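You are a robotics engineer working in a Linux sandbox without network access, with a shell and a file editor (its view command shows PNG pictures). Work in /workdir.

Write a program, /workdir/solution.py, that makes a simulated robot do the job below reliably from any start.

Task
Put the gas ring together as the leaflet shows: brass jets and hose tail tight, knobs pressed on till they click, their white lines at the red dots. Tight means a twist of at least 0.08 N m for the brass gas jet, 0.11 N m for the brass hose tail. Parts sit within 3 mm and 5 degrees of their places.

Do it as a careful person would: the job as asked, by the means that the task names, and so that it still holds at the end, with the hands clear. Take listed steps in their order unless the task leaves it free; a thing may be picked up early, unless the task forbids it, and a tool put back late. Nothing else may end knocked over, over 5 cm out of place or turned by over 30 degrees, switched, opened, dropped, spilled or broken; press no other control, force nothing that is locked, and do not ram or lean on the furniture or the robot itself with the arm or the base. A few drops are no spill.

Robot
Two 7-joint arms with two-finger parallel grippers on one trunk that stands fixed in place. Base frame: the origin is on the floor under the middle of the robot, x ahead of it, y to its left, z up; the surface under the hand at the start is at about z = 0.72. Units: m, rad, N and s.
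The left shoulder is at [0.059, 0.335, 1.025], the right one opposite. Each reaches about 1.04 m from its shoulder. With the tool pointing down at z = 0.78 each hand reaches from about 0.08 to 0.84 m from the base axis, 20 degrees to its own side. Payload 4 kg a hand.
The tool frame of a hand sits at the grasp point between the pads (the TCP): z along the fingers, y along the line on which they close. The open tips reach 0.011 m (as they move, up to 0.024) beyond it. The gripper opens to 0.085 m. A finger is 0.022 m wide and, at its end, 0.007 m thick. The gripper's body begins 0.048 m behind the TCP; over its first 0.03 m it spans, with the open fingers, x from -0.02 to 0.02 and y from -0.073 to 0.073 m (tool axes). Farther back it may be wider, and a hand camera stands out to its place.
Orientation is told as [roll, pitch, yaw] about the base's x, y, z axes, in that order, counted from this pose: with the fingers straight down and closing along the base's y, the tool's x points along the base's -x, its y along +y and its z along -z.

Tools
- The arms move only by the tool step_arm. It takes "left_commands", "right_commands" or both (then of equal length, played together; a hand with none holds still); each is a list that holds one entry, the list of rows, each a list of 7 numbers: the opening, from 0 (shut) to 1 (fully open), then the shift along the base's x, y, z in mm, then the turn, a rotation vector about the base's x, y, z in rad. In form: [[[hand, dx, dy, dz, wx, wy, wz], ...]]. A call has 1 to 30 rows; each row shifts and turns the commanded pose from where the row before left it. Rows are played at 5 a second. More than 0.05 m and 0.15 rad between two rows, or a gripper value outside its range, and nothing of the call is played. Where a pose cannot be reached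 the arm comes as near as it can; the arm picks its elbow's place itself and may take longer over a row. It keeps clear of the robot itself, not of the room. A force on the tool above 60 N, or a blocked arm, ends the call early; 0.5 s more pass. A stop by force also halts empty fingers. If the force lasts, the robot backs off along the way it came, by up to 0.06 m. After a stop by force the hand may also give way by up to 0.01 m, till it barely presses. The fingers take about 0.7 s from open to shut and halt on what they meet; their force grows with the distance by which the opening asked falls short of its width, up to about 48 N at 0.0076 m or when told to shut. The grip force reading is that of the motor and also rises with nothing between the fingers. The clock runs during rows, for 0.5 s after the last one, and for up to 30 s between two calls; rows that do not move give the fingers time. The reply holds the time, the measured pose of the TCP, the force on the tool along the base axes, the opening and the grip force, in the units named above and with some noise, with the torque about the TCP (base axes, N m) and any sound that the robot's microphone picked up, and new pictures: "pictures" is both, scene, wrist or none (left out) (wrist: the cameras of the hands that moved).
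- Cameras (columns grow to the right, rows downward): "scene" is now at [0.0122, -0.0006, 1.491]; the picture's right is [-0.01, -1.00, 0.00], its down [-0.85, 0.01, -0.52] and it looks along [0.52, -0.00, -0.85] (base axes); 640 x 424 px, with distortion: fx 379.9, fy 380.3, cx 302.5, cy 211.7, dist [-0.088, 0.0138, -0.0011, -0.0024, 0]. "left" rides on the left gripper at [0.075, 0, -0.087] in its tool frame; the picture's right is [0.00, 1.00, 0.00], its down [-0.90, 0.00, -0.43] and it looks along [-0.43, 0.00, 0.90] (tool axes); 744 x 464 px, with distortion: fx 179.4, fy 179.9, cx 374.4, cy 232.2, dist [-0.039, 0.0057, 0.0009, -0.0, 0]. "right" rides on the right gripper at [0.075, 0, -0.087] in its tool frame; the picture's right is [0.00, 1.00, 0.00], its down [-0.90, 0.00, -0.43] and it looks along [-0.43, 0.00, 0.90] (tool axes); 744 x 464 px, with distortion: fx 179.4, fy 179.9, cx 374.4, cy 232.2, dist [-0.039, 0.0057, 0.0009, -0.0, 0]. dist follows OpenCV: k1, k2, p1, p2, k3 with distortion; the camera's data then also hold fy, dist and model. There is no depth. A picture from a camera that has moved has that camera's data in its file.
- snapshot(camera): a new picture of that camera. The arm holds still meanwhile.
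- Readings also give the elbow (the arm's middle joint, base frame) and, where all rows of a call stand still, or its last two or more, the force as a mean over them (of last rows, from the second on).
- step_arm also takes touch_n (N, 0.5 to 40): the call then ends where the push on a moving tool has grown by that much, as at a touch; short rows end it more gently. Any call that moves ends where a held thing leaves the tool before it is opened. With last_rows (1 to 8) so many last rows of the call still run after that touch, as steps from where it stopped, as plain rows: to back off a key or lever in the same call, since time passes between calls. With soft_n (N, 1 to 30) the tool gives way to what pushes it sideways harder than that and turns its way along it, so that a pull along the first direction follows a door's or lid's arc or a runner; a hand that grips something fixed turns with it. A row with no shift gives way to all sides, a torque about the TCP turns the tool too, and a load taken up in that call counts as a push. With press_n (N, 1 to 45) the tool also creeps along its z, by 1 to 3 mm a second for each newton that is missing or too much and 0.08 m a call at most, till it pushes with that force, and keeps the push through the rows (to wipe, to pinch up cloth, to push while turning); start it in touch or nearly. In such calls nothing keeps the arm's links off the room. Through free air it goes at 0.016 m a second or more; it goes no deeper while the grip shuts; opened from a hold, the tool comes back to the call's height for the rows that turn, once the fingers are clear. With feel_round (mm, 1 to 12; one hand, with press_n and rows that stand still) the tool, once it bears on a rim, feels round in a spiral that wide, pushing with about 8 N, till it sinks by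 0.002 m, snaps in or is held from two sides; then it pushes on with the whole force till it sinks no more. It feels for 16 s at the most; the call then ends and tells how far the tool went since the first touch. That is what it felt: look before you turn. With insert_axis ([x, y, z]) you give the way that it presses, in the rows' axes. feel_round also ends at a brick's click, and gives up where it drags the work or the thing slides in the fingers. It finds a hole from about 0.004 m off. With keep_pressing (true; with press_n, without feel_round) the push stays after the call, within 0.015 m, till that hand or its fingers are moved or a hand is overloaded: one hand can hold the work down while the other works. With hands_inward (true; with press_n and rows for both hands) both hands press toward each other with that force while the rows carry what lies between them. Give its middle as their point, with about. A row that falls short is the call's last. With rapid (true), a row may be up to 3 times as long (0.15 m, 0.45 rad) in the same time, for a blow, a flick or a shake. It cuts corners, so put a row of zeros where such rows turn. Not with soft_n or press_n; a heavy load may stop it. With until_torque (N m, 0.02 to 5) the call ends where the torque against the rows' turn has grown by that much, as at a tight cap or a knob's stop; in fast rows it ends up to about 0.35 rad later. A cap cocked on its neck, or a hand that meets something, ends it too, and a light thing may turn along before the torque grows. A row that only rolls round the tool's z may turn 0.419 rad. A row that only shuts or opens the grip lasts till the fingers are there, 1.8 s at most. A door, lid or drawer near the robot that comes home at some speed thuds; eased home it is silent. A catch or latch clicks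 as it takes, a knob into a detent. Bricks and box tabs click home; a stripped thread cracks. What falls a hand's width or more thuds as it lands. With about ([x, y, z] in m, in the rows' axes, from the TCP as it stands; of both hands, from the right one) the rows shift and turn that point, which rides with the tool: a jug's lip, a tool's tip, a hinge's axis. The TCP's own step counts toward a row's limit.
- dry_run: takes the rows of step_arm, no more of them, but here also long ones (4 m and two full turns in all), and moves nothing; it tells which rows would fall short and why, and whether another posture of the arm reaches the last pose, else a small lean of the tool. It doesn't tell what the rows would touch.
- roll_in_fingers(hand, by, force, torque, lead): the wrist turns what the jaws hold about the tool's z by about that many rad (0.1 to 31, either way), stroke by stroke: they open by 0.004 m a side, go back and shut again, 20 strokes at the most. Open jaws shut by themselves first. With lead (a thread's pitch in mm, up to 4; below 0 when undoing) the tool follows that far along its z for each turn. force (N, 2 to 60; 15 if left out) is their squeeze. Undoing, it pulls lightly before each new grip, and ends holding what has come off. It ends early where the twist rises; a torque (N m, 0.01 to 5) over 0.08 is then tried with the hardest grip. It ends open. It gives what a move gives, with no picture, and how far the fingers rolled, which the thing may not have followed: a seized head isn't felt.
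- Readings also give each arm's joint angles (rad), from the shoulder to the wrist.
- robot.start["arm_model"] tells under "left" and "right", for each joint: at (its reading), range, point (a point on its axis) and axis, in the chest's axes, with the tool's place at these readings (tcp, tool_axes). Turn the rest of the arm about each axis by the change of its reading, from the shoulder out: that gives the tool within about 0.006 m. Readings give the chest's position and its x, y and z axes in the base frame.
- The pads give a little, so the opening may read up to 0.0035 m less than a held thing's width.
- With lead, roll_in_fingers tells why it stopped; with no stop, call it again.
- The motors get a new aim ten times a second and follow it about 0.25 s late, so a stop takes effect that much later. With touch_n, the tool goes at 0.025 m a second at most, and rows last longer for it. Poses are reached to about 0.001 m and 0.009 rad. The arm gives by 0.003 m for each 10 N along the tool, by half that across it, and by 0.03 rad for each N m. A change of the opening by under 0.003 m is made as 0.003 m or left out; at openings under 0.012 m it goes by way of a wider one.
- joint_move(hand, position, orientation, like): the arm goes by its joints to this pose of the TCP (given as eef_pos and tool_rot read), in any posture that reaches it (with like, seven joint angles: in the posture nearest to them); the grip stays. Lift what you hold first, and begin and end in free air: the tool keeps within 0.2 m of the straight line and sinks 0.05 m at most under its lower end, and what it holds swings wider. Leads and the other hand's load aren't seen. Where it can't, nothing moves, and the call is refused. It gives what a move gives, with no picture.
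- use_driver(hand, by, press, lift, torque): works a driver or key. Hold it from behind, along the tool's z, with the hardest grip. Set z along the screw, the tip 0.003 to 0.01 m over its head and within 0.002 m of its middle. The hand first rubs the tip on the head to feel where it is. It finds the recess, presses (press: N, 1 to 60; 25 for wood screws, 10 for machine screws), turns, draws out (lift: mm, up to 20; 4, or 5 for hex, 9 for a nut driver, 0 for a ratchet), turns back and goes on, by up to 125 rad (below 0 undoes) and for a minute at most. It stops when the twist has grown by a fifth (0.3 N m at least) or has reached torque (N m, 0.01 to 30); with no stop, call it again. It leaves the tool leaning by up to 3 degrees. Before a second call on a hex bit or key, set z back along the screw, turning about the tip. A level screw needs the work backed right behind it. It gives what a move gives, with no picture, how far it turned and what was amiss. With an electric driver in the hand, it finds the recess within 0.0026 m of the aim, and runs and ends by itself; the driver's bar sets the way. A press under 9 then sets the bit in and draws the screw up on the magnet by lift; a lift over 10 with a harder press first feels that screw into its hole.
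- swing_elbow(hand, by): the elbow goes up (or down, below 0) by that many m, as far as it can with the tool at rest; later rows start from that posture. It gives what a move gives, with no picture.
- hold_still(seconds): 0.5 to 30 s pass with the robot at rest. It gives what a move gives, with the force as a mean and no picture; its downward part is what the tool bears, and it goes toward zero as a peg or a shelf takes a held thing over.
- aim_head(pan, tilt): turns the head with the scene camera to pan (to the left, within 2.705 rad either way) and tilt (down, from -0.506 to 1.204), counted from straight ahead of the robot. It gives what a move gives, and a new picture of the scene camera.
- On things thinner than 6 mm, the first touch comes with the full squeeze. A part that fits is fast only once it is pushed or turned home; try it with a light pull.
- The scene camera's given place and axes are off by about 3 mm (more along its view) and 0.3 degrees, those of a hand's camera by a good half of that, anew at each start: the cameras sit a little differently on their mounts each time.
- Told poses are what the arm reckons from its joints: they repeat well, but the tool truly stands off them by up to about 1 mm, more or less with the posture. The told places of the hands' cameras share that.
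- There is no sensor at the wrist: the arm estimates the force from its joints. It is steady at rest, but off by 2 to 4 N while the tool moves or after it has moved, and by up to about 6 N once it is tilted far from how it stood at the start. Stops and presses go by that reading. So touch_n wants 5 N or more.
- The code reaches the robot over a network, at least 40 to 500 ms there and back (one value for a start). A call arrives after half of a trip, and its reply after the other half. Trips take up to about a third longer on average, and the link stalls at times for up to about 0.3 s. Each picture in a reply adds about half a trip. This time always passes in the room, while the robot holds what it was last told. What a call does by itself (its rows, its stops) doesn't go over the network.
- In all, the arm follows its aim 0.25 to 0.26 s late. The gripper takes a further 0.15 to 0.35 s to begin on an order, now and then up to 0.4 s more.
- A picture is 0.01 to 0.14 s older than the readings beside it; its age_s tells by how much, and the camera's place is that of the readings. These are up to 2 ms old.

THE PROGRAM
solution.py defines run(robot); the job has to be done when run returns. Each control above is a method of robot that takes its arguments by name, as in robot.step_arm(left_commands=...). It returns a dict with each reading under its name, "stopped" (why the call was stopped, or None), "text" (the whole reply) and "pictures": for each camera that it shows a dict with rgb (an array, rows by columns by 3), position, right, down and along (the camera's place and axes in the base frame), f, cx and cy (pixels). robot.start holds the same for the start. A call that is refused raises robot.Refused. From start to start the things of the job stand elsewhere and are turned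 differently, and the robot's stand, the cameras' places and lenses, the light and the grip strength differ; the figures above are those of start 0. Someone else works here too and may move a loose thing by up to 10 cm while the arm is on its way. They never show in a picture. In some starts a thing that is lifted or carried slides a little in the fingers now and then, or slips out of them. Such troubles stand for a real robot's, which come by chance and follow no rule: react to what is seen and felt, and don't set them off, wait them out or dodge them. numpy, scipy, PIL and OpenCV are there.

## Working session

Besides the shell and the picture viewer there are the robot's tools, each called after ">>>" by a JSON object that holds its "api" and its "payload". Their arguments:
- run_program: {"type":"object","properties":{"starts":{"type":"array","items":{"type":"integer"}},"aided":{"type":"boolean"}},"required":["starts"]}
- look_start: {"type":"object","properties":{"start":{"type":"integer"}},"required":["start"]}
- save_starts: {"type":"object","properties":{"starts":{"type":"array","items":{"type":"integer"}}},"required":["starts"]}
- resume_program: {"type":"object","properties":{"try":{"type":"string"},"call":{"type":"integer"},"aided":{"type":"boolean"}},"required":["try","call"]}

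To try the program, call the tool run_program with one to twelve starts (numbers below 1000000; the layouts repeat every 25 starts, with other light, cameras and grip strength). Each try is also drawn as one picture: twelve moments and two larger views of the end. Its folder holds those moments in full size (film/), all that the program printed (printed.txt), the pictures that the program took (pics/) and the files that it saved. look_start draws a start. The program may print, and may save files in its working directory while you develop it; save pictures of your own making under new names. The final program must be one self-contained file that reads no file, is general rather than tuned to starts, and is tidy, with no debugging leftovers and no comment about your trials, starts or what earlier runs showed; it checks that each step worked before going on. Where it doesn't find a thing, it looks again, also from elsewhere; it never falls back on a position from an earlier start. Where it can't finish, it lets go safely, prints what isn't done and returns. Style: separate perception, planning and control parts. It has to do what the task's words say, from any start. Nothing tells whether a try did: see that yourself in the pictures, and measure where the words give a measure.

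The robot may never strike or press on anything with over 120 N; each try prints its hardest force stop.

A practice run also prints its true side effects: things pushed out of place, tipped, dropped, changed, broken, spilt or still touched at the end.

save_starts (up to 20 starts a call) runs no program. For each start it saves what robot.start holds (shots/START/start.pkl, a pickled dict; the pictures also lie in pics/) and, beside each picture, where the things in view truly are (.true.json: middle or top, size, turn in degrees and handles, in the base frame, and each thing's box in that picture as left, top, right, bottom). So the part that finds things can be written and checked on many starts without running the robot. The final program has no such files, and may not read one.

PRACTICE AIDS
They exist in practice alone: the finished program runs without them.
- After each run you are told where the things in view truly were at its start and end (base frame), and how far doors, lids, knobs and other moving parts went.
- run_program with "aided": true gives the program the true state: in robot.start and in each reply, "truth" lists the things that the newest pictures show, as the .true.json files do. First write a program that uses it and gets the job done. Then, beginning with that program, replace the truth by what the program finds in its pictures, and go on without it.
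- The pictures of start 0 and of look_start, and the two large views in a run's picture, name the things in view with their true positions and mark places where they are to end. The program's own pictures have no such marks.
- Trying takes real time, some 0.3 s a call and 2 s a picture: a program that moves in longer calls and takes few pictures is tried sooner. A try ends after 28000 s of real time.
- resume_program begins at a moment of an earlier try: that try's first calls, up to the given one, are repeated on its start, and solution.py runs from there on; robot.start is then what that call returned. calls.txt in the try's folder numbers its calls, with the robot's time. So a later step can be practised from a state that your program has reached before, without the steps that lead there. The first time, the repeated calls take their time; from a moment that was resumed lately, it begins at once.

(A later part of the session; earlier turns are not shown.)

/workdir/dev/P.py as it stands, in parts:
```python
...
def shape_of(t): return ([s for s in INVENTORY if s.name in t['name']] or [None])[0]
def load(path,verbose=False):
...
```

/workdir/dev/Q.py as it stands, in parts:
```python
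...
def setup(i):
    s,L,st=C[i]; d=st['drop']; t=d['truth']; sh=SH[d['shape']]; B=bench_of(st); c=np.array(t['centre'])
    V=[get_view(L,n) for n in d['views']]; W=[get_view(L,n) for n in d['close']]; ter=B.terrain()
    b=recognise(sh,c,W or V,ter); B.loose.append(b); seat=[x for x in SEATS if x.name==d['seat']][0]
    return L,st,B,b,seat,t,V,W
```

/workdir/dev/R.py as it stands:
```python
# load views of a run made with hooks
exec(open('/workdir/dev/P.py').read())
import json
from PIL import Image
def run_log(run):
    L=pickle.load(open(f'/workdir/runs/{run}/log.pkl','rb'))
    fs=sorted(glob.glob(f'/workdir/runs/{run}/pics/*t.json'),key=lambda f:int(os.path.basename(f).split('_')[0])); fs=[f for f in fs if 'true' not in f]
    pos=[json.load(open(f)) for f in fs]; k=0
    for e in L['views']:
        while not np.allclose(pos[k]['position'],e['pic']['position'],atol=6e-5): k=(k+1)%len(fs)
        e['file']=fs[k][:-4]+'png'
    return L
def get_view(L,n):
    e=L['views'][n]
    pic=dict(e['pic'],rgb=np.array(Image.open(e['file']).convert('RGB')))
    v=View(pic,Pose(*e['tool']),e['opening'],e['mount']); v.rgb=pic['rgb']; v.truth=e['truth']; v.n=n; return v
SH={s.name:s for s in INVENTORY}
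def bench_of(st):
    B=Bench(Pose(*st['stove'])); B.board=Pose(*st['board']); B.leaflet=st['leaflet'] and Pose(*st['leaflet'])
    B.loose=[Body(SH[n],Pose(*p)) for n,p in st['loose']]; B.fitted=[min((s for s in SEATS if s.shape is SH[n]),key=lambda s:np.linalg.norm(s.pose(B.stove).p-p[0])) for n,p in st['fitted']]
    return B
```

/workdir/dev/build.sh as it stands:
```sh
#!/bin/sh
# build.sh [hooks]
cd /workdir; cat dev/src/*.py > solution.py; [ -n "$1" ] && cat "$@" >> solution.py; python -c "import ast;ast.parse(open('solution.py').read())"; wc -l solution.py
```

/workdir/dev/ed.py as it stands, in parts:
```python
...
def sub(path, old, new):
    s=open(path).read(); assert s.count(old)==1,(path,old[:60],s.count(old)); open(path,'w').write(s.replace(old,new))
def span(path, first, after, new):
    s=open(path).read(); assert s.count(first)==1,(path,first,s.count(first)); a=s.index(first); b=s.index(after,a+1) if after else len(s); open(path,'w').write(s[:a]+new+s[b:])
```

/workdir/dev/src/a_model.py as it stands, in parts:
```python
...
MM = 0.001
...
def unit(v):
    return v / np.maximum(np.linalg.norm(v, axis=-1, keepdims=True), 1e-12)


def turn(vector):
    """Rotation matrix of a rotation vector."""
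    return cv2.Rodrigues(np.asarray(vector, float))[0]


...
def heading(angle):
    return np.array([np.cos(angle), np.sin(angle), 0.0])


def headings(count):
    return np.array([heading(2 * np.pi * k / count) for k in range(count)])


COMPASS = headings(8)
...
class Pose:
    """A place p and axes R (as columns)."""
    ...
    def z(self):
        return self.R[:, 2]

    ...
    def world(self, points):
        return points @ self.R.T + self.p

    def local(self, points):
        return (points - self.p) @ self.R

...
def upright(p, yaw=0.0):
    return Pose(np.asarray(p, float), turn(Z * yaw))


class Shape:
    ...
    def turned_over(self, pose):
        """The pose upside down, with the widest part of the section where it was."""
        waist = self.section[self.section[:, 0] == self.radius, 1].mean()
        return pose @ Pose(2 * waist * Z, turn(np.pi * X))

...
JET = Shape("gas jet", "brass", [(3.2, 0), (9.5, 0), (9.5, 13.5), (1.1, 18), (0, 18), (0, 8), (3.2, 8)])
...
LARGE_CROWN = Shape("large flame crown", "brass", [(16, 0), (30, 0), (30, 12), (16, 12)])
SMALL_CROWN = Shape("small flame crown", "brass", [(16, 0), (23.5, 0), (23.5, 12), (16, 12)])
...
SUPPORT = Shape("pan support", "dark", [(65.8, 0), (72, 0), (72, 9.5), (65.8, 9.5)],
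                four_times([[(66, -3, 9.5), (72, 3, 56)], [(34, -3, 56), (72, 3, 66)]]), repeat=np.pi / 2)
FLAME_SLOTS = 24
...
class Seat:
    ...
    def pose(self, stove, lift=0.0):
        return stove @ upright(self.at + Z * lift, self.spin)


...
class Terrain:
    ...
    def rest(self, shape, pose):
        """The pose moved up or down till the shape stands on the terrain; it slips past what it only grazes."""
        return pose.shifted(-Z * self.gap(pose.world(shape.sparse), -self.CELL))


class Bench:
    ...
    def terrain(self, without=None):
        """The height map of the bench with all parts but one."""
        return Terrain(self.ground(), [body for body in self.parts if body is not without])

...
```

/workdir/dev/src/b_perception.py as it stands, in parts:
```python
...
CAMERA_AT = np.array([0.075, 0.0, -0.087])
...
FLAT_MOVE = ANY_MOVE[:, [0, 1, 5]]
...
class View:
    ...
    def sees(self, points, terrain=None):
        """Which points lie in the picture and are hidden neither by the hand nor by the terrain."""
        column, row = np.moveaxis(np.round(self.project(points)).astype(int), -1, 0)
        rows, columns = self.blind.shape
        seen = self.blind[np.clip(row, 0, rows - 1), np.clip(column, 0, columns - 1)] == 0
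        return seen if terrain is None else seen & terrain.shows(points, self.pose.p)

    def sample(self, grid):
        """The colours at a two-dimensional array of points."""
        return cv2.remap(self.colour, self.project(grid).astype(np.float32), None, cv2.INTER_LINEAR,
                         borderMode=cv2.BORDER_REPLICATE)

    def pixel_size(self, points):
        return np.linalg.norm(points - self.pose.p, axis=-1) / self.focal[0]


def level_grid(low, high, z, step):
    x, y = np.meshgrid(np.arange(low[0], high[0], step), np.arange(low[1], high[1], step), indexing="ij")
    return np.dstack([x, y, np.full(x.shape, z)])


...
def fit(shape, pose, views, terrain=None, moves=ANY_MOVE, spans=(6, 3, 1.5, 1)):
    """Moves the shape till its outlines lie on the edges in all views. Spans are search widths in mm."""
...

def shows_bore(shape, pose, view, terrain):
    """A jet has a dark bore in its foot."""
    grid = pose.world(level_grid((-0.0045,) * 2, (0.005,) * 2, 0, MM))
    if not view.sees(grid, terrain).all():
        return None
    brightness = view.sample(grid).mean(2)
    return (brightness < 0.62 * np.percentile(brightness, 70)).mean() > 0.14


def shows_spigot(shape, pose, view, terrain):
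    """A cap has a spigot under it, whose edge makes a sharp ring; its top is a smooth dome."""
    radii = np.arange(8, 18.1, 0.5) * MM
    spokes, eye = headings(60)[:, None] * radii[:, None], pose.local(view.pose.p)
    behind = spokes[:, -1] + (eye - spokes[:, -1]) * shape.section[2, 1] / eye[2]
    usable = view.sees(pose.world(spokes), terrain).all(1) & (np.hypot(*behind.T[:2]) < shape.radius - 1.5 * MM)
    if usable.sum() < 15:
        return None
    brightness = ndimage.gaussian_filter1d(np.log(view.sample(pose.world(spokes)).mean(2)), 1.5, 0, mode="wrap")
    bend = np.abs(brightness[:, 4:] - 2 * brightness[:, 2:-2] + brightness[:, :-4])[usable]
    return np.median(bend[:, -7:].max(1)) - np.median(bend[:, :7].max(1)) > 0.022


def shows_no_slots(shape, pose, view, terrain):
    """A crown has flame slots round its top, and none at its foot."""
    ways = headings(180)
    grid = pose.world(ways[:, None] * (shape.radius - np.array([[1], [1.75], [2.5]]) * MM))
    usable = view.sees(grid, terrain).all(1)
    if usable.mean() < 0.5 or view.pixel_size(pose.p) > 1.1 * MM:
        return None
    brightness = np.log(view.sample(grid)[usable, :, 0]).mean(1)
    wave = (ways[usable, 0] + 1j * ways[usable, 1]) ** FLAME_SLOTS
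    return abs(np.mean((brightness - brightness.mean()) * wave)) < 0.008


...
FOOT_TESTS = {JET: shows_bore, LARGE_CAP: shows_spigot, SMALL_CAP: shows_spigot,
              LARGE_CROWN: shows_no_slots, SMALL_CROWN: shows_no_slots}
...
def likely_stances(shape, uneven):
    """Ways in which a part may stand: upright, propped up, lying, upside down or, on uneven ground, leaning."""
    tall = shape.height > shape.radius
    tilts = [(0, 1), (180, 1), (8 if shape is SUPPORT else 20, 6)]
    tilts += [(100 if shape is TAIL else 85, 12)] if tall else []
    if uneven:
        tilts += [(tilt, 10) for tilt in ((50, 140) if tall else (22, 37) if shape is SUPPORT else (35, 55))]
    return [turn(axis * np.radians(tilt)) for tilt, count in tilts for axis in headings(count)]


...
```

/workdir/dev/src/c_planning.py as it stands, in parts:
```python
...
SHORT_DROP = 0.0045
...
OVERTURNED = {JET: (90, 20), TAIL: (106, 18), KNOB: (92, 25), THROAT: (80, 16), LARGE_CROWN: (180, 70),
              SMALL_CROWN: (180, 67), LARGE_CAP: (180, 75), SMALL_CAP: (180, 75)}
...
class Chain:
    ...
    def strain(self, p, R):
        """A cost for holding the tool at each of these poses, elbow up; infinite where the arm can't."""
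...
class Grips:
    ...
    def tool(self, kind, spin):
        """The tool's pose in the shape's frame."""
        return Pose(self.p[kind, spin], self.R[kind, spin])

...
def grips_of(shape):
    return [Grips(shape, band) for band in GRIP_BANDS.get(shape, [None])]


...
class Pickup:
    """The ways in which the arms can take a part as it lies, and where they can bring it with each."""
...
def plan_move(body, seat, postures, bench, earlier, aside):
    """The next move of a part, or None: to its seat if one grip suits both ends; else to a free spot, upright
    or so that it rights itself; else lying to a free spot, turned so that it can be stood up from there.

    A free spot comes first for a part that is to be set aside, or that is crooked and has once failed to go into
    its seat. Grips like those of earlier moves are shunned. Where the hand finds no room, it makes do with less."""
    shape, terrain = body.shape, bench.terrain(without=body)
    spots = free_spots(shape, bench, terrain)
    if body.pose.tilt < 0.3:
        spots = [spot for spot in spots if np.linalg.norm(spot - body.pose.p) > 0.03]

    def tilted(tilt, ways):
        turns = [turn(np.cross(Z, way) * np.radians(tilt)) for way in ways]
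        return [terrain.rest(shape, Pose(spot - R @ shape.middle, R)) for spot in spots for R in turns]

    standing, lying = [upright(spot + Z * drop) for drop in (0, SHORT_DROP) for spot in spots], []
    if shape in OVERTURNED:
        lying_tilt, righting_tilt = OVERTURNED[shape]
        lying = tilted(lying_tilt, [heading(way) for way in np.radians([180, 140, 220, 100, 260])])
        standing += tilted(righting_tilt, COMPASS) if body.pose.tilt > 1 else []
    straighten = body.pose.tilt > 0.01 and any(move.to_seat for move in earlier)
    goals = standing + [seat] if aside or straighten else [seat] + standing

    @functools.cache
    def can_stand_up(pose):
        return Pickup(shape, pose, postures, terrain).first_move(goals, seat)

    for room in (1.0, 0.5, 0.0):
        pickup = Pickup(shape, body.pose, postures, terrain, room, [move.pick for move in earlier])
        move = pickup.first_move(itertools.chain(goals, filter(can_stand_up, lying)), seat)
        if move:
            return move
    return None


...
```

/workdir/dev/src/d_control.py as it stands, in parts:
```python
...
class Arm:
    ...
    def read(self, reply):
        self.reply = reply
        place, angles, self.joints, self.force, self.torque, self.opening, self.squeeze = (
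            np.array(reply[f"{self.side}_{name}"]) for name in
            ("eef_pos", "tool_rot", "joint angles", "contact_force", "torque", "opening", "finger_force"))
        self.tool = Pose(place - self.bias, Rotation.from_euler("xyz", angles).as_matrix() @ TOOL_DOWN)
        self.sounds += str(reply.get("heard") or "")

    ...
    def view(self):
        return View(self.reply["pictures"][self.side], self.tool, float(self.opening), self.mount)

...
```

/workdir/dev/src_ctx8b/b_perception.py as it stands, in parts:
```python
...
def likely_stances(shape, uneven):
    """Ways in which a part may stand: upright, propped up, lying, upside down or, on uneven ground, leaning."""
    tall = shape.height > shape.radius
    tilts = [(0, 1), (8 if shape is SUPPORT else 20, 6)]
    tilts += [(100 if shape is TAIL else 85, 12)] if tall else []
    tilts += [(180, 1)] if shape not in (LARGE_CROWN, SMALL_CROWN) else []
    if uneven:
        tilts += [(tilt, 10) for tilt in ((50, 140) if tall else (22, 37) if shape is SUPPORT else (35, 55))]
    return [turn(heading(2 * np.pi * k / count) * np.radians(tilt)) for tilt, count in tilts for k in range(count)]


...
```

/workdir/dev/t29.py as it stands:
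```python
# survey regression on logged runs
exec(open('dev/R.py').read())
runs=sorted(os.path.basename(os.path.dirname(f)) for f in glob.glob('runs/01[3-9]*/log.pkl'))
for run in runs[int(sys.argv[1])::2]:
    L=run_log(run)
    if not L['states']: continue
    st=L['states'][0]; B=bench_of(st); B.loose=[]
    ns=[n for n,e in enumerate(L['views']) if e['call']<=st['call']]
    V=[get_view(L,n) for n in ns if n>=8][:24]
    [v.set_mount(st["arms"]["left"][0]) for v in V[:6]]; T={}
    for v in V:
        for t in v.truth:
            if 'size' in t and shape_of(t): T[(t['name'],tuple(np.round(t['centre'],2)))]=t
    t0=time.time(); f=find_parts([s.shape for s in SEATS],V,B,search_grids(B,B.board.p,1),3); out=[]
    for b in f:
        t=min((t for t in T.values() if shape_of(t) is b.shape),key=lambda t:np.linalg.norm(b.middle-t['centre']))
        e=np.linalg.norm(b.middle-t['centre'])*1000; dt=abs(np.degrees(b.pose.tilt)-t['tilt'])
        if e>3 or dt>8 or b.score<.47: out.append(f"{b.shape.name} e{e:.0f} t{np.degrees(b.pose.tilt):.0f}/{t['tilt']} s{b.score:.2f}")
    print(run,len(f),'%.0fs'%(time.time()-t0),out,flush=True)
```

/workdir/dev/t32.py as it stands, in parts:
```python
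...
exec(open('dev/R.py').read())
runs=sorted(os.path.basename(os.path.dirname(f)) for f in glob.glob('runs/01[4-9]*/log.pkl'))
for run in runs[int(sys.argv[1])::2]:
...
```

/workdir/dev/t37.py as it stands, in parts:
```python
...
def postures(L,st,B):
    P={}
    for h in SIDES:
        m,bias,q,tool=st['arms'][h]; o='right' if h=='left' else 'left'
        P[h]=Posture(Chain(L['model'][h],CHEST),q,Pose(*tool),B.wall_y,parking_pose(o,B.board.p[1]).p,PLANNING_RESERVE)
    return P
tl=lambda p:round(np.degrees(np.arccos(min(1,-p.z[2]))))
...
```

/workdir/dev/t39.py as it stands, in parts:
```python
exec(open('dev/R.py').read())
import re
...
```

View /workdir/dev/v/a.png

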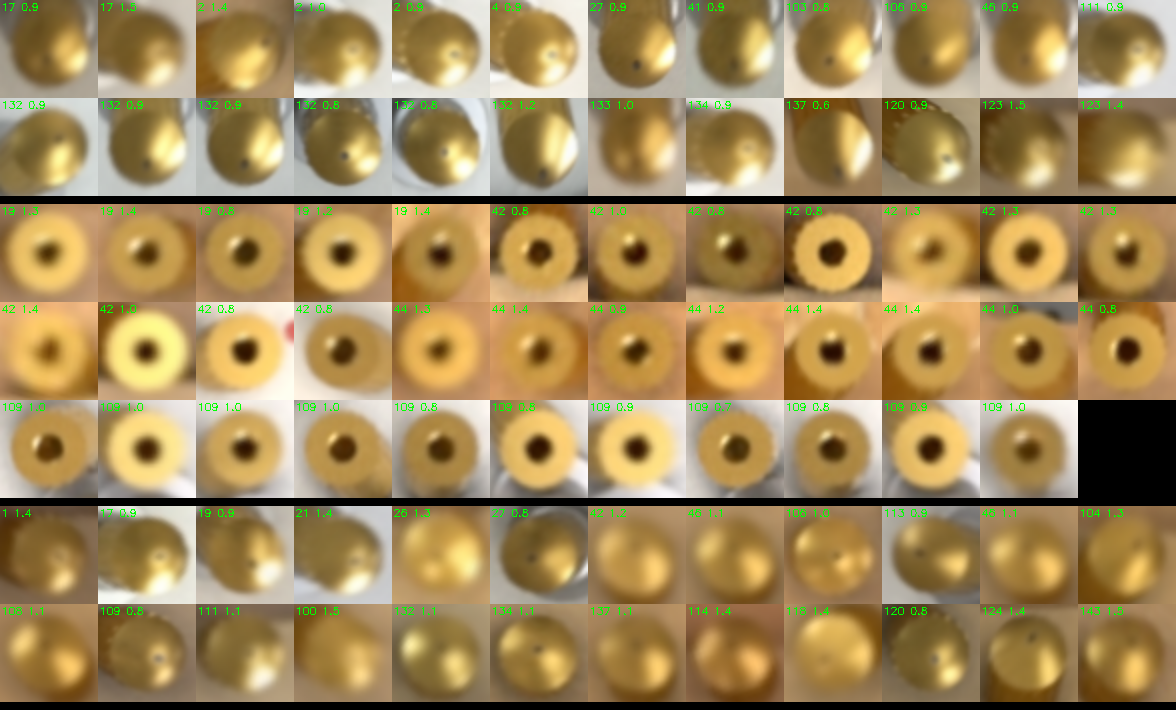

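```bash
cd /workdir; cat > /tmp/v.py <<'EOF'
import pickle,numpy as np,cv2
O=pickle.load(open('/workdir/dev/v/bores.pkl','rb'))
g=np.arange(-12,12.2,.5); r=np.hypot(*np.meshgrid(g,g,indexing='ij'))
def f(o):
    b=o['patch'].mean(2); return np.percentile(b[r<3.6],30)/np.percentile(b[(r>5)&(r<7.5)],20)
u=np.array([f(o) for o in O if o['up']]); d=np.array([f(o) for o in O if not o['up']])
print(np.sort(u)[:10].round(2),np.sort(d)[-10:].round(2))
EOF
python /tmp/v.py
```

```text
[0.92 0.93 0.94 0.94 0.95 0.95 0.96 0.96 0.96 0.96] [0.43 0.44 0.44 0.46 0.48 0.49 0.5  0.51 0.58 0.59]
```

```bash
cd /workdir; cat > /tmp/e.py <<'EOF'
exec(open('/workdir/dev/ed.py').read())
span(B,'def shows_bore(','def shows_spigot(','''def shows_bore(shape, pose, view, terrain):
    """A jet has a dark bore in the middle of its foot."""
    face = level_grid((-0.0075,) * 2, (0.0076,) * 2, 0, 0.5 * MM)
    radius = np.linalg.norm(face, axis=2)
    if not view.sees(pose.world(face[radius < 5 * MM]), terrain).all():
        return None
    brightness = view.sample(pose.world(face)).mean(2)
    ring = brightness[(radius > 5 * MM) & (radius < 7.5 * MM)]
    return np.percentile(brightness[radius < 3.6 * MM], 30) < 0.76 * np.percentile(ring, 20)


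''')
EOF
cat dev/ed.py; python /tmp/e.py; grep -n -A14 "def shows_bore" dev/src/b_perception.py; python dev/t39.py; (python dev/t29.py 0 > /tmp/a0.txt 2>&1 &  python dev/t29.py 1 > /tmp/a1.txt 2>&1; wait) ; cat /tmp/a0.txt /tmp/a1.txt | cut -c1-170
```

```text
A,B,C,D,E=['/workdir/dev/src/'+n for n in ('a_model.py','b_perception.py','c_planning.py','d_control.py','e_job.py')]
H='/workdir/dev/hooks.py'
def sub(path, old, new):
    s=open(path).read(); assert s.count(old)==1,(path,old[:60],s.count(old)); open(path,'w').write(s.replace(old,new))
def span(path, first, after, new):
    s=open(path).read(); assert s.count(first)==1,(path,first,s.count(first)); a=s.index(first); b=s.index(after,a+1) if after else len(s); open(path,'w').write(s[:a]+new+s[b:])
277:def shows_bore(shape, pose, view, terrain):
278-    """A jet has a dark bore in the middle of its foot."""
279-    face = level_grid((-0.0075,) * 2, (0.0076,) * 2, 0, 0.5 * MM)
280-    radius = np.linalg.norm(face, axis=2)
281-    if not view.sees(pose.world(face[radius < 5 * MM]), terrain).all():
282-        return None
283-    brightness = view.sample(pose.world(face)).mean(2)
284-    ring = brightness[(radius > 5 * MM) & (radius < 7.5 * MM)]
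285-    return np.percentile(brightness[radius < 3.6 * MM], 30) < 0.76 * np.percentile(ring, 20)
286-
287-
288-def shows_spigot(shape, pose, view, terrain):
289-    """A cap has a spigot under it, whose edge makes a sharp ring; its top is a smooth dome."""
290-    radii = np.arange(8, 18.1, 0.5) * MM
291-    spokes, eye = headings(60)[:, None] * radii[:, None], pose.local(view.pose.p)
Counter({(True, False): 494, (False, True): 35, (True, None): 2})
Still running in the background as job /tmp/bash_jobs.1000/9d81b0c0de42 (pid 7756).
```

```bash
cd /workdir; cat /tmp/a0.txt /tmp/a1.txt | cut -c1-190
```

```text
013_start1 15 38s ['small flame crown e1 t180/0 s0.63']
013_start19 15 39s []
013_start21 15 40s []
014_start26 15 39s ['small flame crown e1 t180/0 s0.61', 'small burner cap e4 t11/0 s0.67']
014_start41 15 39s ['small flame crown e1 t180/0 s0.59']
014_start44 15 35s []
015_start103 15 36s []
015_start122 15 36s []
016_start104 15 39s []
016_start108 15 38s ['large flame crown e0 t180/0 s0.69']
016_start111 15 40s []
017_start100 15 40s []
017_start132 15 36s []
017_start134 15 34s ['small flame crown e1 t180/0 s0.67']
018_start110 15 35s []
018_start115 14 33s []
018_start120 15 36s []
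019_start124 15 36s ['small flame crown e1 t180/0 s0.59']
019_start136 15 34s []
019_start140 15 33s []
013_start17 15 39s []
013_start2 15 42s []
013_start4 15 37s []
014_start27 15 40s []
014_start42 15 36s ['small flame crown e0 t180/0 s0.57']
014_start46 15 38s []
015_start106 15 36s ['small burner cap e4 t10/0 s0.68']
015_start113 15 40s []
015_start46 15 38s []
016_start107 15 38s ['small flame crown e0 t180/0 s0.63']
016_start109 15 40s ['small flame crown e0 t180/0 s0.61']
016_start112 15 40s []
017_start105 15 36s ['small flame crown e1 t180/0 s0.64']
017_start133 15 35s ['large flame crown e1 t180/0 s0.68', 'small flame crown e1 t180/0 s0.66']
017_start137 15 35s []
018_start114 15 38s []
018_start118 15 36s []
018_start123 15 32s ['large flame crown e2 t180/0 s0.66', 'burner throat e167 t32/0 s0.51']
019_start135 15 33s []
019_start139 15 36s []
019_start143 15 34s []
```

```bash
cd /workdir; cat > dev/t40.py <<'EOF'
# slot amplitude / spigot measure against pixel size
exec(open('dev/R.py').read())
runs=sorted(os.path.basename(os.path.dirname(f)) for f in glob.glob('runs/01[4-9]*/log.pkl'))
out=[]
def amp(shape,pose,view,terrain):
    ways = headings(180)
    grid = pose.world(ways[:, None] * (shape.radius - np.array([[1], [1.75], [2.5]]) * MM))
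    usable = view.sees(grid, terrain).all(1)
    if usable.mean() < 0.5: return None
    brightness = np.log(view.sample(grid)[usable, :, 0]).mean(1)
    wave = (ways[usable, 0] + 1j * ways[usable, 1]) ** FLAME_SLOTS
    return abs(np.mean((brightness - brightness.mean()) * wave))
def spig(shape,pose,view,terrain):
    radii = np.arange(8, 18.1, 0.5) * MM
    spokes, eye = headings(60)[:, None] * radii[:, None], pose.local(view.pose.p)
    behind = spokes[:, -1] + (eye - spokes[:, -1]) * shape.section[2, 1] / eye[2]
    usable = view.sees(pose.world(spokes), terrain).all(1) & (np.hypot(*behind.T[:2]) < shape.radius - 1.5 * MM)
    if usable.sum() < 15: return None
    brightness = ndimage.gaussian_filter1d(np.log(view.sample(pose.world(spokes)).mean(2)), 1.5, 0, mode="wrap")
    bend = np.abs(brightness[:, 4:] - 2 * brightness[:, 2:-2] + brightness[:, :-4])[usable]
    return np.median(bend[:, -7:].max(1)) - np.median(bend[:, :7].max(1))
for run in runs[int(sys.argv[1])::2]:
    L=run_log(run)
    if not L['states']: continue
    for n,e in enumerate(L['views']):
        if n<14: continue
        p=Pose(*e['tool']).world(CAMERA_AT); v=None
        st=([L['states'][0]]+[s for s in L['states'] if s['call']<=e['call']])[-1]
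        for t in e['truth']:
            s='size' in t and shape_of(t)
            if s not in FOOT_TESTS or s is JET or 3<t['tilt']<177: continue
            if np.linalg.norm(p-t['centre'])>.26 or unit(p-t['centre'])[2]<.6: continue
            if t['tilt']<90 and n>34 and n%2: continue
            if 'crown' in s.name and any('cap' in u['name'] and 'size' in u and np.linalg.norm(np.subtract(u['centre'],t['centre']))<.02 for u in e['truth']): continue
            if v is None:
                v=get_view(L,n); B=bench_of(st); B.loose=[b for b in B.loose if b.shape not in FOOT_TESTS]; B.fitted=[x for x in B.fitted if x.shape not in FOOT_TESTS]; ter=B.terrain()
            R=np.eye(3) if t['tilt']<90 else turn(np.pi*X)
            pose=Pose(np.array(t['centre'])-R@s.middle,R)
            b=fit(s,pose,[v],ter,FLAT_MOVE,spans=(3,1.5,1))
            if b.score<.3: continue
            foot=b.pose if t['tilt']>90 else s.turned_over(b.pose)
            a=(amp if 'crown' in s.name else spig)(s,foot,v,ter)
            if a is not None: out.append((s.name,t['tilt']<90,v.pixel_size(pose.p)/MM,a,unit(p-t['centre'])[2],run,n))
pickle.dump(out,open(f'dev/v/amp{sys.argv[1]}.pkl','wb'))
EOF
(python dev/t40.py 0 & python dev/t40.py 1; wait); cat > /tmp/v.py <<'EOF'
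import pickle,numpy as np
O=sum((pickle.load(open(f'/workdir/dev/v/amp{k}.pkl','rb')) for k in (0,1)),[])
for name in sorted({o[0] for o in O}):
  for up in (True,False):
    for lo,hi in ((0,.75),(.75,.9),(.9,1.0),(1.0,1.1),(1.1,1.3),(1.3,2)):
        a=np.array([o[3] for o in O if o[0]==name and o[1]==up and lo<=o[2]<hi])
        if len(a): print(name,'up' if up else 'DOWN',lo,hi,len(a),np.percentile(a,(0,5,25,50,95,100)).round(4))
EOF
python /tmp/v.py
```

```text
large burner cap up 0 0.75 9 [-0.0193 -0.0175 -0.0102 -0.0027  0.0047  0.0068]
large burner cap up 0.75 0.9 55 [-0.0168 -0.0127 -0.0051 -0.0015  0.0032  0.004 ]
large burner cap up 0.9 1.0 103 [-0.0119 -0.007  -0.003  -0.0013  0.0026  0.0059]
large burner cap up 1.0 1.1 63 [-0.0124 -0.0052 -0.0021 -0.0009  0.0018  0.0447]
large burner cap up 1.1 1.3 172 [-0.0095 -0.0058 -0.0022 -0.0006  0.0019  0.0046]
large burner cap up 1.3 2 246 [-0.0128 -0.0038 -0.0015 -0.0005  0.0019  0.0028]
large burner cap DOWN 0 0.75 2 [0.2094 0.2223 0.2741 0.3389 0.4555 0.4684]
large burner cap DOWN 0.75 0.9 8 [0.0802 0.0871 0.1157 0.1717 0.2254 0.2357]
large burner cap DOWN 0.9 1.0 2 [0.0556 0.0559 0.0569 0.0581 0.0604 0.0606]
large burner cap DOWN 1.0 1.1 1 [0.1198 0.1198 0.1198 0.1198 0.1198 0.1198]
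large burner cap DOWN 1.1 1.3 3 [0.0415 0.0435 0.0511 0.0608 0.0986 0.1028]
large burner cap DOWN 1.3 2 1 [0.0769 0.0769 0.0769 0.0769 0.0769 0.0769]
large flame crown up 0 0.75 7 [0.0858 0.089  0.0997 0.1079 0.1161 0.1163]
large flame crown up 0.75 0.9 42 [0.0423 0.0589 0.0647 0.0739 0.1012 0.1093]
large flame crown up 0.9 1.0 79 [0.0413 0.0484 0.0588 0.0686 0.1101 0.1143]
large flame crown up 1.0 1.1 85 [0.0231 0.0354 0.0538 0.0716 0.1027 0.1076]
large flame crown up 1.1 1.3 170 [0.0232 0.0271 0.0398 0.0504 0.0848 0.1069]
large flame crown up 1.3 2 209 [0.0136 0.0208 0.0328 0.0491 0.0836 0.1   ]
small burner cap up 0 0.75 2 [-0.0021 -0.002  -0.0018 -0.0016 -0.0011 -0.001 ]
small burner cap up 0.75 0.9 37 [-0.0069 -0.0048 -0.0014  0.0006  0.0073  0.0083]
small burner cap up 0.9 1.0 104 [-0.0094 -0.0047 -0.001   0.0008  0.0063  0.0158]
small burner cap up 1.0 1.1 42 [-0.0032 -0.0011  0.0014  0.0027  0.009   0.0105]
small burner cap up 1.1 1.3 84 [-0.0044 -0.0021 -0.0001  0.0017  0.0079  0.0095]
small burner cap up 1.3 2 149 [-0.0121 -0.0042 -0.0009  0.0013  0.0061  0.0125]
small burner cap DOWN 0 0.75 6 [0.1036 0.1201 0.1697 0.1859 0.2756 0.2955]
small burner cap DOWN 0.75 0.9 47 [0.0615 0.0808 0.1424 0.1757 0.3403 0.4865]
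small burner cap DOWN 0.9 1.0 13 [0.0499 0.0695 0.1222 0.1441 0.2986 0.3005]
small burner cap DOWN 1.0 1.1 30 [0.0397 0.0543 0.0767 0.1178 0.2707 0.4811]
small burner cap DOWN 1.1 1.3 18 [0.0286 0.0428 0.0619 0.0806 0.1114 0.1159]
small burner cap DOWN 1.3 2 12 [0.0479 0.0558 0.0686 0.0934 0.261  0.3609]
small flame crown up 0 0.75 6 [0.1044 0.1046 0.1053 0.1113 0.1182 0.1185]
small flame crown up 0.75 0.9 63 [0.0519 0.0549 0.0707 0.0883 0.1346 0.1567]
small flame crown up 0.9 1.0 72 [0.0351 0.039  0.0584 0.0658 0.0947 0.1196]
small flame crown up 1.0 1.1 96 [0.0235 0.0253 0.0475 0.0697 0.1088 0.1266]
small flame crown up 1.1 1.3 143 [0.013  0.0155 0.0283 0.0481 0.1047 0.1204]
small flame crown up 1.3 2 307 [0.0047 0.0097 0.0179 0.034  0.0888 0.1204]
small flame crown DOWN 0 0.75 5 [0.0003 0.0003 0.0003 0.0003 0.001  0.0011]
small flame crown DOWN 0.75 0.9 34 [0.     0.0001 0.0003 0.0005 0.0017 0.0034]
small flame crown DOWN 0.9 1.0 4 [0.0003 0.0004 0.0005 0.0006 0.0007 0.0008]
small flame crown DOWN 1.0 1.1 6 [0.0001 0.0001 0.0002 0.0003 0.0018 0.0021]
small flame crown DOWN 1.1 1.3 9 [0.0001 0.0001 0.0002 0.0006 0.0014 0.0017]
small flame crown DOWN 1.3 2 2 [0.0006 0.0007 0.001  0.0014 0.0021 0.0022]
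```

```bash
cd /workdir; cat > /tmp/e.py <<'EOF'
exec(open('/workdir/dev/ed.py').read())
sub(B,'view.pixel_size(pose.p) > 1.1 * MM:','view.pixel_size(pose.p) > 1.25 * MM:')
sub(B,'''    tilts = [(0, 1), (180, 1), (8 if shape is SUPPORT else 20, 6)]
''','''    tilts = [(0, 1), (8 if shape is SUPPORT else 20, 6)]
    tilts += [] if shape in (LARGE_CROWN, SMALL_CROWN) else [(180, 1)]
''')
sub(B,'''    """Ways in which a part may stand: upright, propped up, lying, upside down or, on uneven ground, leaning."""''',
'''    """Ways in which a part may stand: upright, propped up, upside down (if that changes its outline), lying or,
    on uneven ground, leaning."""''')
sub(C,'''    standing, lying = [upright(spot + Z * drop) for drop in (0, SHORT_DROP) for spot in spots], []
    if shape in OVERTURNED:
        lying_tilt, righting_tilt = OVERTURNED[shape]
        lying = tilted(lying_tilt, [heading(way) for way in np.radians([180, 140, 220, 100, 260])])
''','''    standing, lying, nearer = [upright(spot + Z * drop) for drop in (0, SHORT_DROP) for spot in spots], [], []
    if shape in OVERTURNED:
        lying_tilt, righting_tilt = OVERTURNED[shape]
        lying = tilted(lying_tilt, [heading(way) for way in np.radians([180, 140, 220, 100, 260])])
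        nearer = tilted(lying_tilt, [heading(way) for way in np.radians([0, 45, -45])])
''')
sub(C,'''itertools.chain(goals, filter(can_stand_up, lying)), seat)''','''itertools.chain(goals, filter(can_stand_up, lying), nearer), seat)''')
sub(C,'''    or so that it rights itself; else lying to a free spot, turned so that it can be stood up from there.
''','''    or so that it rights itself; else lying to a free spot, if possible turned so that it can be stood up from there.
''')
EOF
python /tmp/e.py; python dev/t37.py 019_start135 019_start140 019_start143
```

```text
019_start135 89 burner throat [835. 274. 740.] 180 [-0. -0. -1.]
    None 10s
019_start135 244 burner throat [ 822. -244.  742.] 81 [ 0.45 -0.88  0.15]
    None 0s
019_start140 88 burner throat [852.   9. 739.] 180 [-0.  0. -1.]
    ('left', 33, 'lean', 135, 45, 57, 80, array([612.,  43., 789.])) 9s
    ('right', 46, 'lean', 76, 15, 61, 16, array([625.,  43., 777.])) 0s
    ('left', 46, 'lean', 10, 10, 10, 'seat', array([717., 140., 776.])) 0s
019_start143 373 small burner cap [693.  77. 789.] 31 [ 0.33 -0.39  0.86]
    None 0s
```

```bash
cd /workdir; cat > /tmp/t.py <<'EOF'
__name__='x'
exec(open('dev/t37.py').read())
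L=pickle.load(open('runs/019_start135/log.pkl','rb'))
for st in L['states']:
    if 'plan' not in st or st['call'] not in (89,244): continue
    B=bench_of(st); b=B.loose[st['plan']['index']]; P=postures(L,st,B); ter=B.terrain(without=b)
    print(st['call'],'stove',B.stove.p*1000,[(x.shape.name[:12],(x.middle*1000).round()) for x in B.loose if np.linalg.norm(x.middle-b.middle)<.16], 'leaflet',B.leaflet.p*1000)
    for room in (1,.5,0):
        pk=Pickup(b.shape,b.pose,P,ter,room)
        for g,c in pk.picks.items():
            k=np.argwhere(np.isfinite(c))
            print(' ',room,g.width,len(k),sorted({(int(a),round(np.degrees(g.leans[i])),tl(b.pose@g.tool(i,s))) for a,i,s in k}))
    for g in grips_of(b.shape):
        p,R=b.pose.world(g.p),b.pose.R@g.R
        print(' strain only',[int(np.isfinite(P[h].chain.strain(p,R)).sum()) for h in P])
    break_=0
EOF
python /tmp/t.py | cut -c1-400
```

```text
89 stove [693.64  94.45 772.86] [('burner throa', array([835., 274., 740.]))] leaflet [914.03  19.23 721.86]
  1 0.0456 38 [(0, 165, 15)]
  1 0.033 176 [(0, 150, 30), (0, 165, 15)]
  0.5 0.0456 52 [(0, 150, 30), (0, 165, 15)]
  0.5 0.033 248 [(0, 150, 30), (0, 165, 15)]
  0 0.0456 77 [(0, 150, 30), (0, 165, 15)]
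  0 0.033 327 [(0, 135, 45), (0, 150, 30), (0, 165, 15)]
 strain only [1434, 0]
 strain only [1384, 0]
244 stove [693.64  94.45 772.86] [('pan support', array([ 724., -268.,  764.])), ('burner throa', array([ 822., -244.,  742.]))] leaflet [914.03  19.23 721.86]
  1 0.0456 0 []
  1 0.033 0 []
  0.5 0.0456 0 []
  0.5 0.033 0 []
  0 0.0456 0 []
  0 0.033 0 []
 strain only [40, 920]
 strain only [64, 482]
```

```bash
cd /workdir; cat > /tmp/e.py <<'EOF'
exec(open('/workdir/dev/ed.py').read())
sub(C,'''        nearer = tilted(lying_tilt, [heading(way) for way in np.radians([0, 45, -45])])
''','''        nearer = tilted(lying_tilt, COMPASS[[0, 1, -1]]) + (tilted(180, [X]) if body.pose.tilt > 2.5 else [])
''')
EOF
python /tmp/e.py; cat dev/Q.py; python dev/t37.py 019_start135; ls dev/v/*.pkl
```

```text
exec(open('dev/R.py').read())
def cases():
    out=[]
    for s in (104,107,108,109,111,112):
        L=run_log(f'016_start{s}')
        for st in L['states']:
            if 'drop' in st: out.append((s,L,st))
    return out
C=cases()
CHEST=Pose(np.array([0,0,1.025]),np.eye(3))
def postures(L,st,B):
    P={}
    for h in SIDES:
        m,bias,q,tool=st['arms'][h]; ch=Chain(L['model'][h],CHEST); o='right' if h=='left' else 'left'
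        P[h]=Posture(ch,q,Pose(*tool),B.wall_y,parking_pose(o,B.board.p[1]).p,PLANNING_RESERVE)
    return P
def setup(i):
    s,L,st=C[i]; d=st['drop']; t=d['truth']; sh=SH[d['shape']]; B=bench_of(st); c=np.array(t['centre'])
    V=[get_view(L,n) for n in d['views']]; W=[get_view(L,n) for n in d['close']]; ter=B.terrain()
    b=recognise(sh,c,W or V,ter); B.loose.append(b); seat=[x for x in SEATS if x.name==d['seat']][0]
    return L,st,B,b,seat,t,V,W
019_start135 89 burner throat [835. 274. 740.] 180 [-0. -0. -1.]
    ('left', 46, 'lean', 165, 15, 15, 180, array([631.,  93., 811.])) 8s
    ('right', 33, 'lean', 122, 58, 46, 80, array([645.,  81., 790.])) 1s
    ('left', 46, 'lean', 38, 47, 38, 'seat', array([717., 192., 777.])) 0s
019_start135 244 burner throat [ 822. -244.  742.] 81 [ 0.45 -0.88  0.15]
    None 0s
dev/v/amp0.pkl
dev/v/amp1.pkl
dev/v/bores.pkl
```

```bash
cd /workdir; cat > dev/t23.py <<'EOF'
exec(open('dev/Q.py').read())
tl=lambda p:round(np.degrees(np.arccos(min(1,-p.z[2]))))
for i in range(int(sys.argv[1]),len(C),2):
    L,st,B,b,seat,t,V,W=setup(i); P=postures(L,st,B); t0=time.time()
    err=np.linalg.norm(b.middle-t['centre'])*1000; dt=abs(np.degrees(b.pose.tilt)-t['tilt']); out=[]; start=(B.stove.local(b.middle)*1000).round(); tilt=round(np.degrees(b.pose.tilt)); score=b.score
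    for k in range(5):
        m=plan_move(b,seat.pose(B.stove,seat.proud),P,B,[],False)
        out.append(m and ('seat' if m.to_seat else round(np.degrees(m.goal.tilt))))
        if not m or m.to_seat: break
        b.pose=B.terrain(without=b).rest(b.shape,m.goal if b.shape in OVERTURNED and m.goal.tilt>np.radians(OVERTURNED[b.shape][1]+1) else upright(m.goal.p))
    if out[-1]!='seat' or err>3 or dt>10 or len(out)>3 or score<.45: print(i,b.shape.name,start,'tilt',tilt,t['tilt'],'err %.0f'%err,'score %.2f'%score,out,'%.0fs'%(time.time()-t0),[x.shape.name for x in B.loose if x is not b and np.linalg.norm(x.middle-b.middle)<.13],flush=True)
print('done',len(C))
EOF
(python dev/t23.py 0 > /tmp/a0.txt 2>&1 &  python dev/t23.py 1 > /tmp/a1.txt 2>&1; wait) ; cat /tmp/a0.txt /tmp/a1.txt | cut -c1-190
```

```text
20 hose tail [128.  13. -45.] tilt 103 106 err 2 score 0.53 [None] 0s []
32 knob [-75. -49.  10.] tilt 172 0 err 4 score 0.46 [92, 0, 'seat'] 3s []
38 large burner cap [-47. 142.   7.] tilt 0 0 err 1 score 0.42 ['seat'] 0s []
40 large burner cap [-47. 142.   7.] tilt 0 0 err 1 score 0.42 ['seat'] 0s []
42 large burner cap [-47. 142.   7.] tilt 0 0 err 1 score 0.44 ['seat'] 0s []
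138 knob [-124.  127.  -24.] tilt 81 0 err 16 score 0.15 [None] 0s ['large burner cap', 'gas jet']
140 knob [-128.  130.  -32.] tilt 0 0 err 10 score 0.11 ['seat'] 0s ['large burner cap', 'gas jet']
142 knob [-125.  126.  -23.] tilt 77 0 err 16 score 0.13 [None] 0s ['large burner cap', 'gas jet']
144 knob [-122.  133.   10.] tilt 0 0 err 45 score 0.14 ['seat'] 0s ['large burner cap', 'gas jet', 'knob']
146 knob [-125.  131.   14.] tilt 107 0 err 48 score 0.22 [0, 'seat'] 1s ['gas jet']
148 knob [-128.  130.   12.] tilt 124 0 err 45 score 0.16 [92, 0, 'seat'] 2s ['gas jet']
150 drip ring [-154.  348.   -7.] tilt 61 0 err 29 score 0.22 ['seat'] 0s ['large burner cap']
152 drip ring [-154.  346.   -7.] tilt 61 0 err 29 score 0.23 ['seat'] 0s ['large burner cap']
154 drip ring [-154.  348.   -7.] tilt 61 0 err 28 score 0.24 ['seat'] 0s ['large burner cap']
156 drip ring [-152.  347.   45.] tilt 35 0 err 80 score 0.07 ['seat'] 0s ['large burner cap', 'drip ring']
158 drip ring [-151.  347.   22.] tilt 0 0 err 58 score 0.15 ['seat'] 0s ['large burner cap', 'drip ring']
160 drip ring [-155.  347.   25.] tilt 0 0 err 61 score 0.15 ['seat'] 0s ['large burner cap', 'drip ring']
162 burner throat [144. 258. -33.] tilt 0 0 err 10 score 0.11 ['seat'] 0s []
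164 burner throat [135. 256. -33.] tilt 0 0 err 18 score 0.10 ['seat'] 0s []
166 burner throat [135. 254. -33.] tilt 0 0 err 19 score 0.11 ['seat'] 0s []
168 burner throat [  62. -231.  -20.] tilt 81 0 err 7 score 0.13 [0, 'seat'] 1s ['gas jet']
170 burner throat [  67. -238.  -25.] tilt 75 0 err 4 score 0.12 [0, 'seat'] 1s ['gas jet']
172 burner throat [  64. -233.  -22.] tilt 87 0 err 4 score 0.12 [0, 'seat'] 1s ['gas jet']
done 174
37 large burner cap [-47. 142.   7.] tilt 0 0 err 0 score 0.45 ['seat'] 0s []
39 large burner cap [-47. 142.   7.] tilt 0 0 err 1 score 0.42 ['seat'] 0s []
41 large burner cap [-47. 142.   7.] tilt 0 0 err 1 score 0.42 ['seat'] 0s []
103 small burner cap [ 25. -98.  51.] tilt 7 0 err 1 score 0.37 ['seat'] 0s []
127 pan support [  42. -192.   29.] tilt 39 39 err 1 score 0.41 ['seat'] 0s []
139 knob [-124.  132.  -25.] tilt 71 0 err 16 score 0.15 [None] 0s ['large burner cap', 'gas jet']
141 knob [-124.  128.  -24.] tilt 78 0 err 16 score 0.14 [None] 0s ['large burner cap', 'gas jet']
143 knob [-130.  126.  -32.] tilt 0 0 err 9 score 0.09 ['seat'] 0s ['large burner cap', 'gas jet']
145 knob [-125.  129.   13.] tilt 107 0 err 47 score 0.21 [25, 'seat'] 1s ['gas jet']
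147 knob [-125.  128.   14.] tilt 109 0 err 48 score 0.17 [25, 'seat'] 1s ['gas jet']
149 knob [-123.  139.   12.] tilt 72 0 err 48 score 0.17 [0, 'seat'] 0s ['gas jet']
151 drip ring [-154.  348.   -7.] tilt 61 0 err 29 score 0.23 ['seat'] 0s ['large burner cap']
153 drip ring [-154.  348.   -7.] tilt 61 0 err 28 score 0.24 ['seat'] 0s ['large burner cap']
155 drip ring [-154.  345.   -7.] tilt 62 0 err 30 score 0.23 ['seat'] 0s ['large burner cap']
157 drip ring [-155.  344.   25.] tilt 0 0 err 61 score 0.15 ['seat'] 0s ['large burner cap', 'drip ring']
159 drip ring [-154.  347.   25.] tilt 0 0 err 61 score 0.15 ['seat'] 0s ['large burner cap', 'drip ring']
161 drip ring [-147.  348.   46.] tilt 47 0 err 82 score 0.06 ['seat'] 0s ['large burner cap', 'drip ring']
163 burner throat [135. 256. -33.] tilt 0 0 err 19 score 0.10 ['seat'] 0s []
165 burner throat [134. 256. -33.] tilt 0 0 err 19 score 0.10 ['seat'] 0s []
167 burner throat [134. 256. -33.] tilt 0 0 err 19 score 0.10 ['seat'] 0s []
169 burner throat [  63. -240.  -19.] tilt 90 0 err 7 score 0.12 [80, 'seat'] 1s ['gas jet']
171 burner throat [  64. -234.  -23.] tilt 78 0 err 3 score 0.12 [0, 'seat'] 1s ['gas jet']
173 burner throat [  62. -232.  -19.] tilt 81 0 err 6 score 0.11 [0, 'seat'] 1s ['gas jet']
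done 174
```

```bash
cd /workdir; cp -r dev/src dev/src_ctx9a; dev/build.sh dev/hooks.py dev/drops2.py
```

```text
2079 solution.py
```

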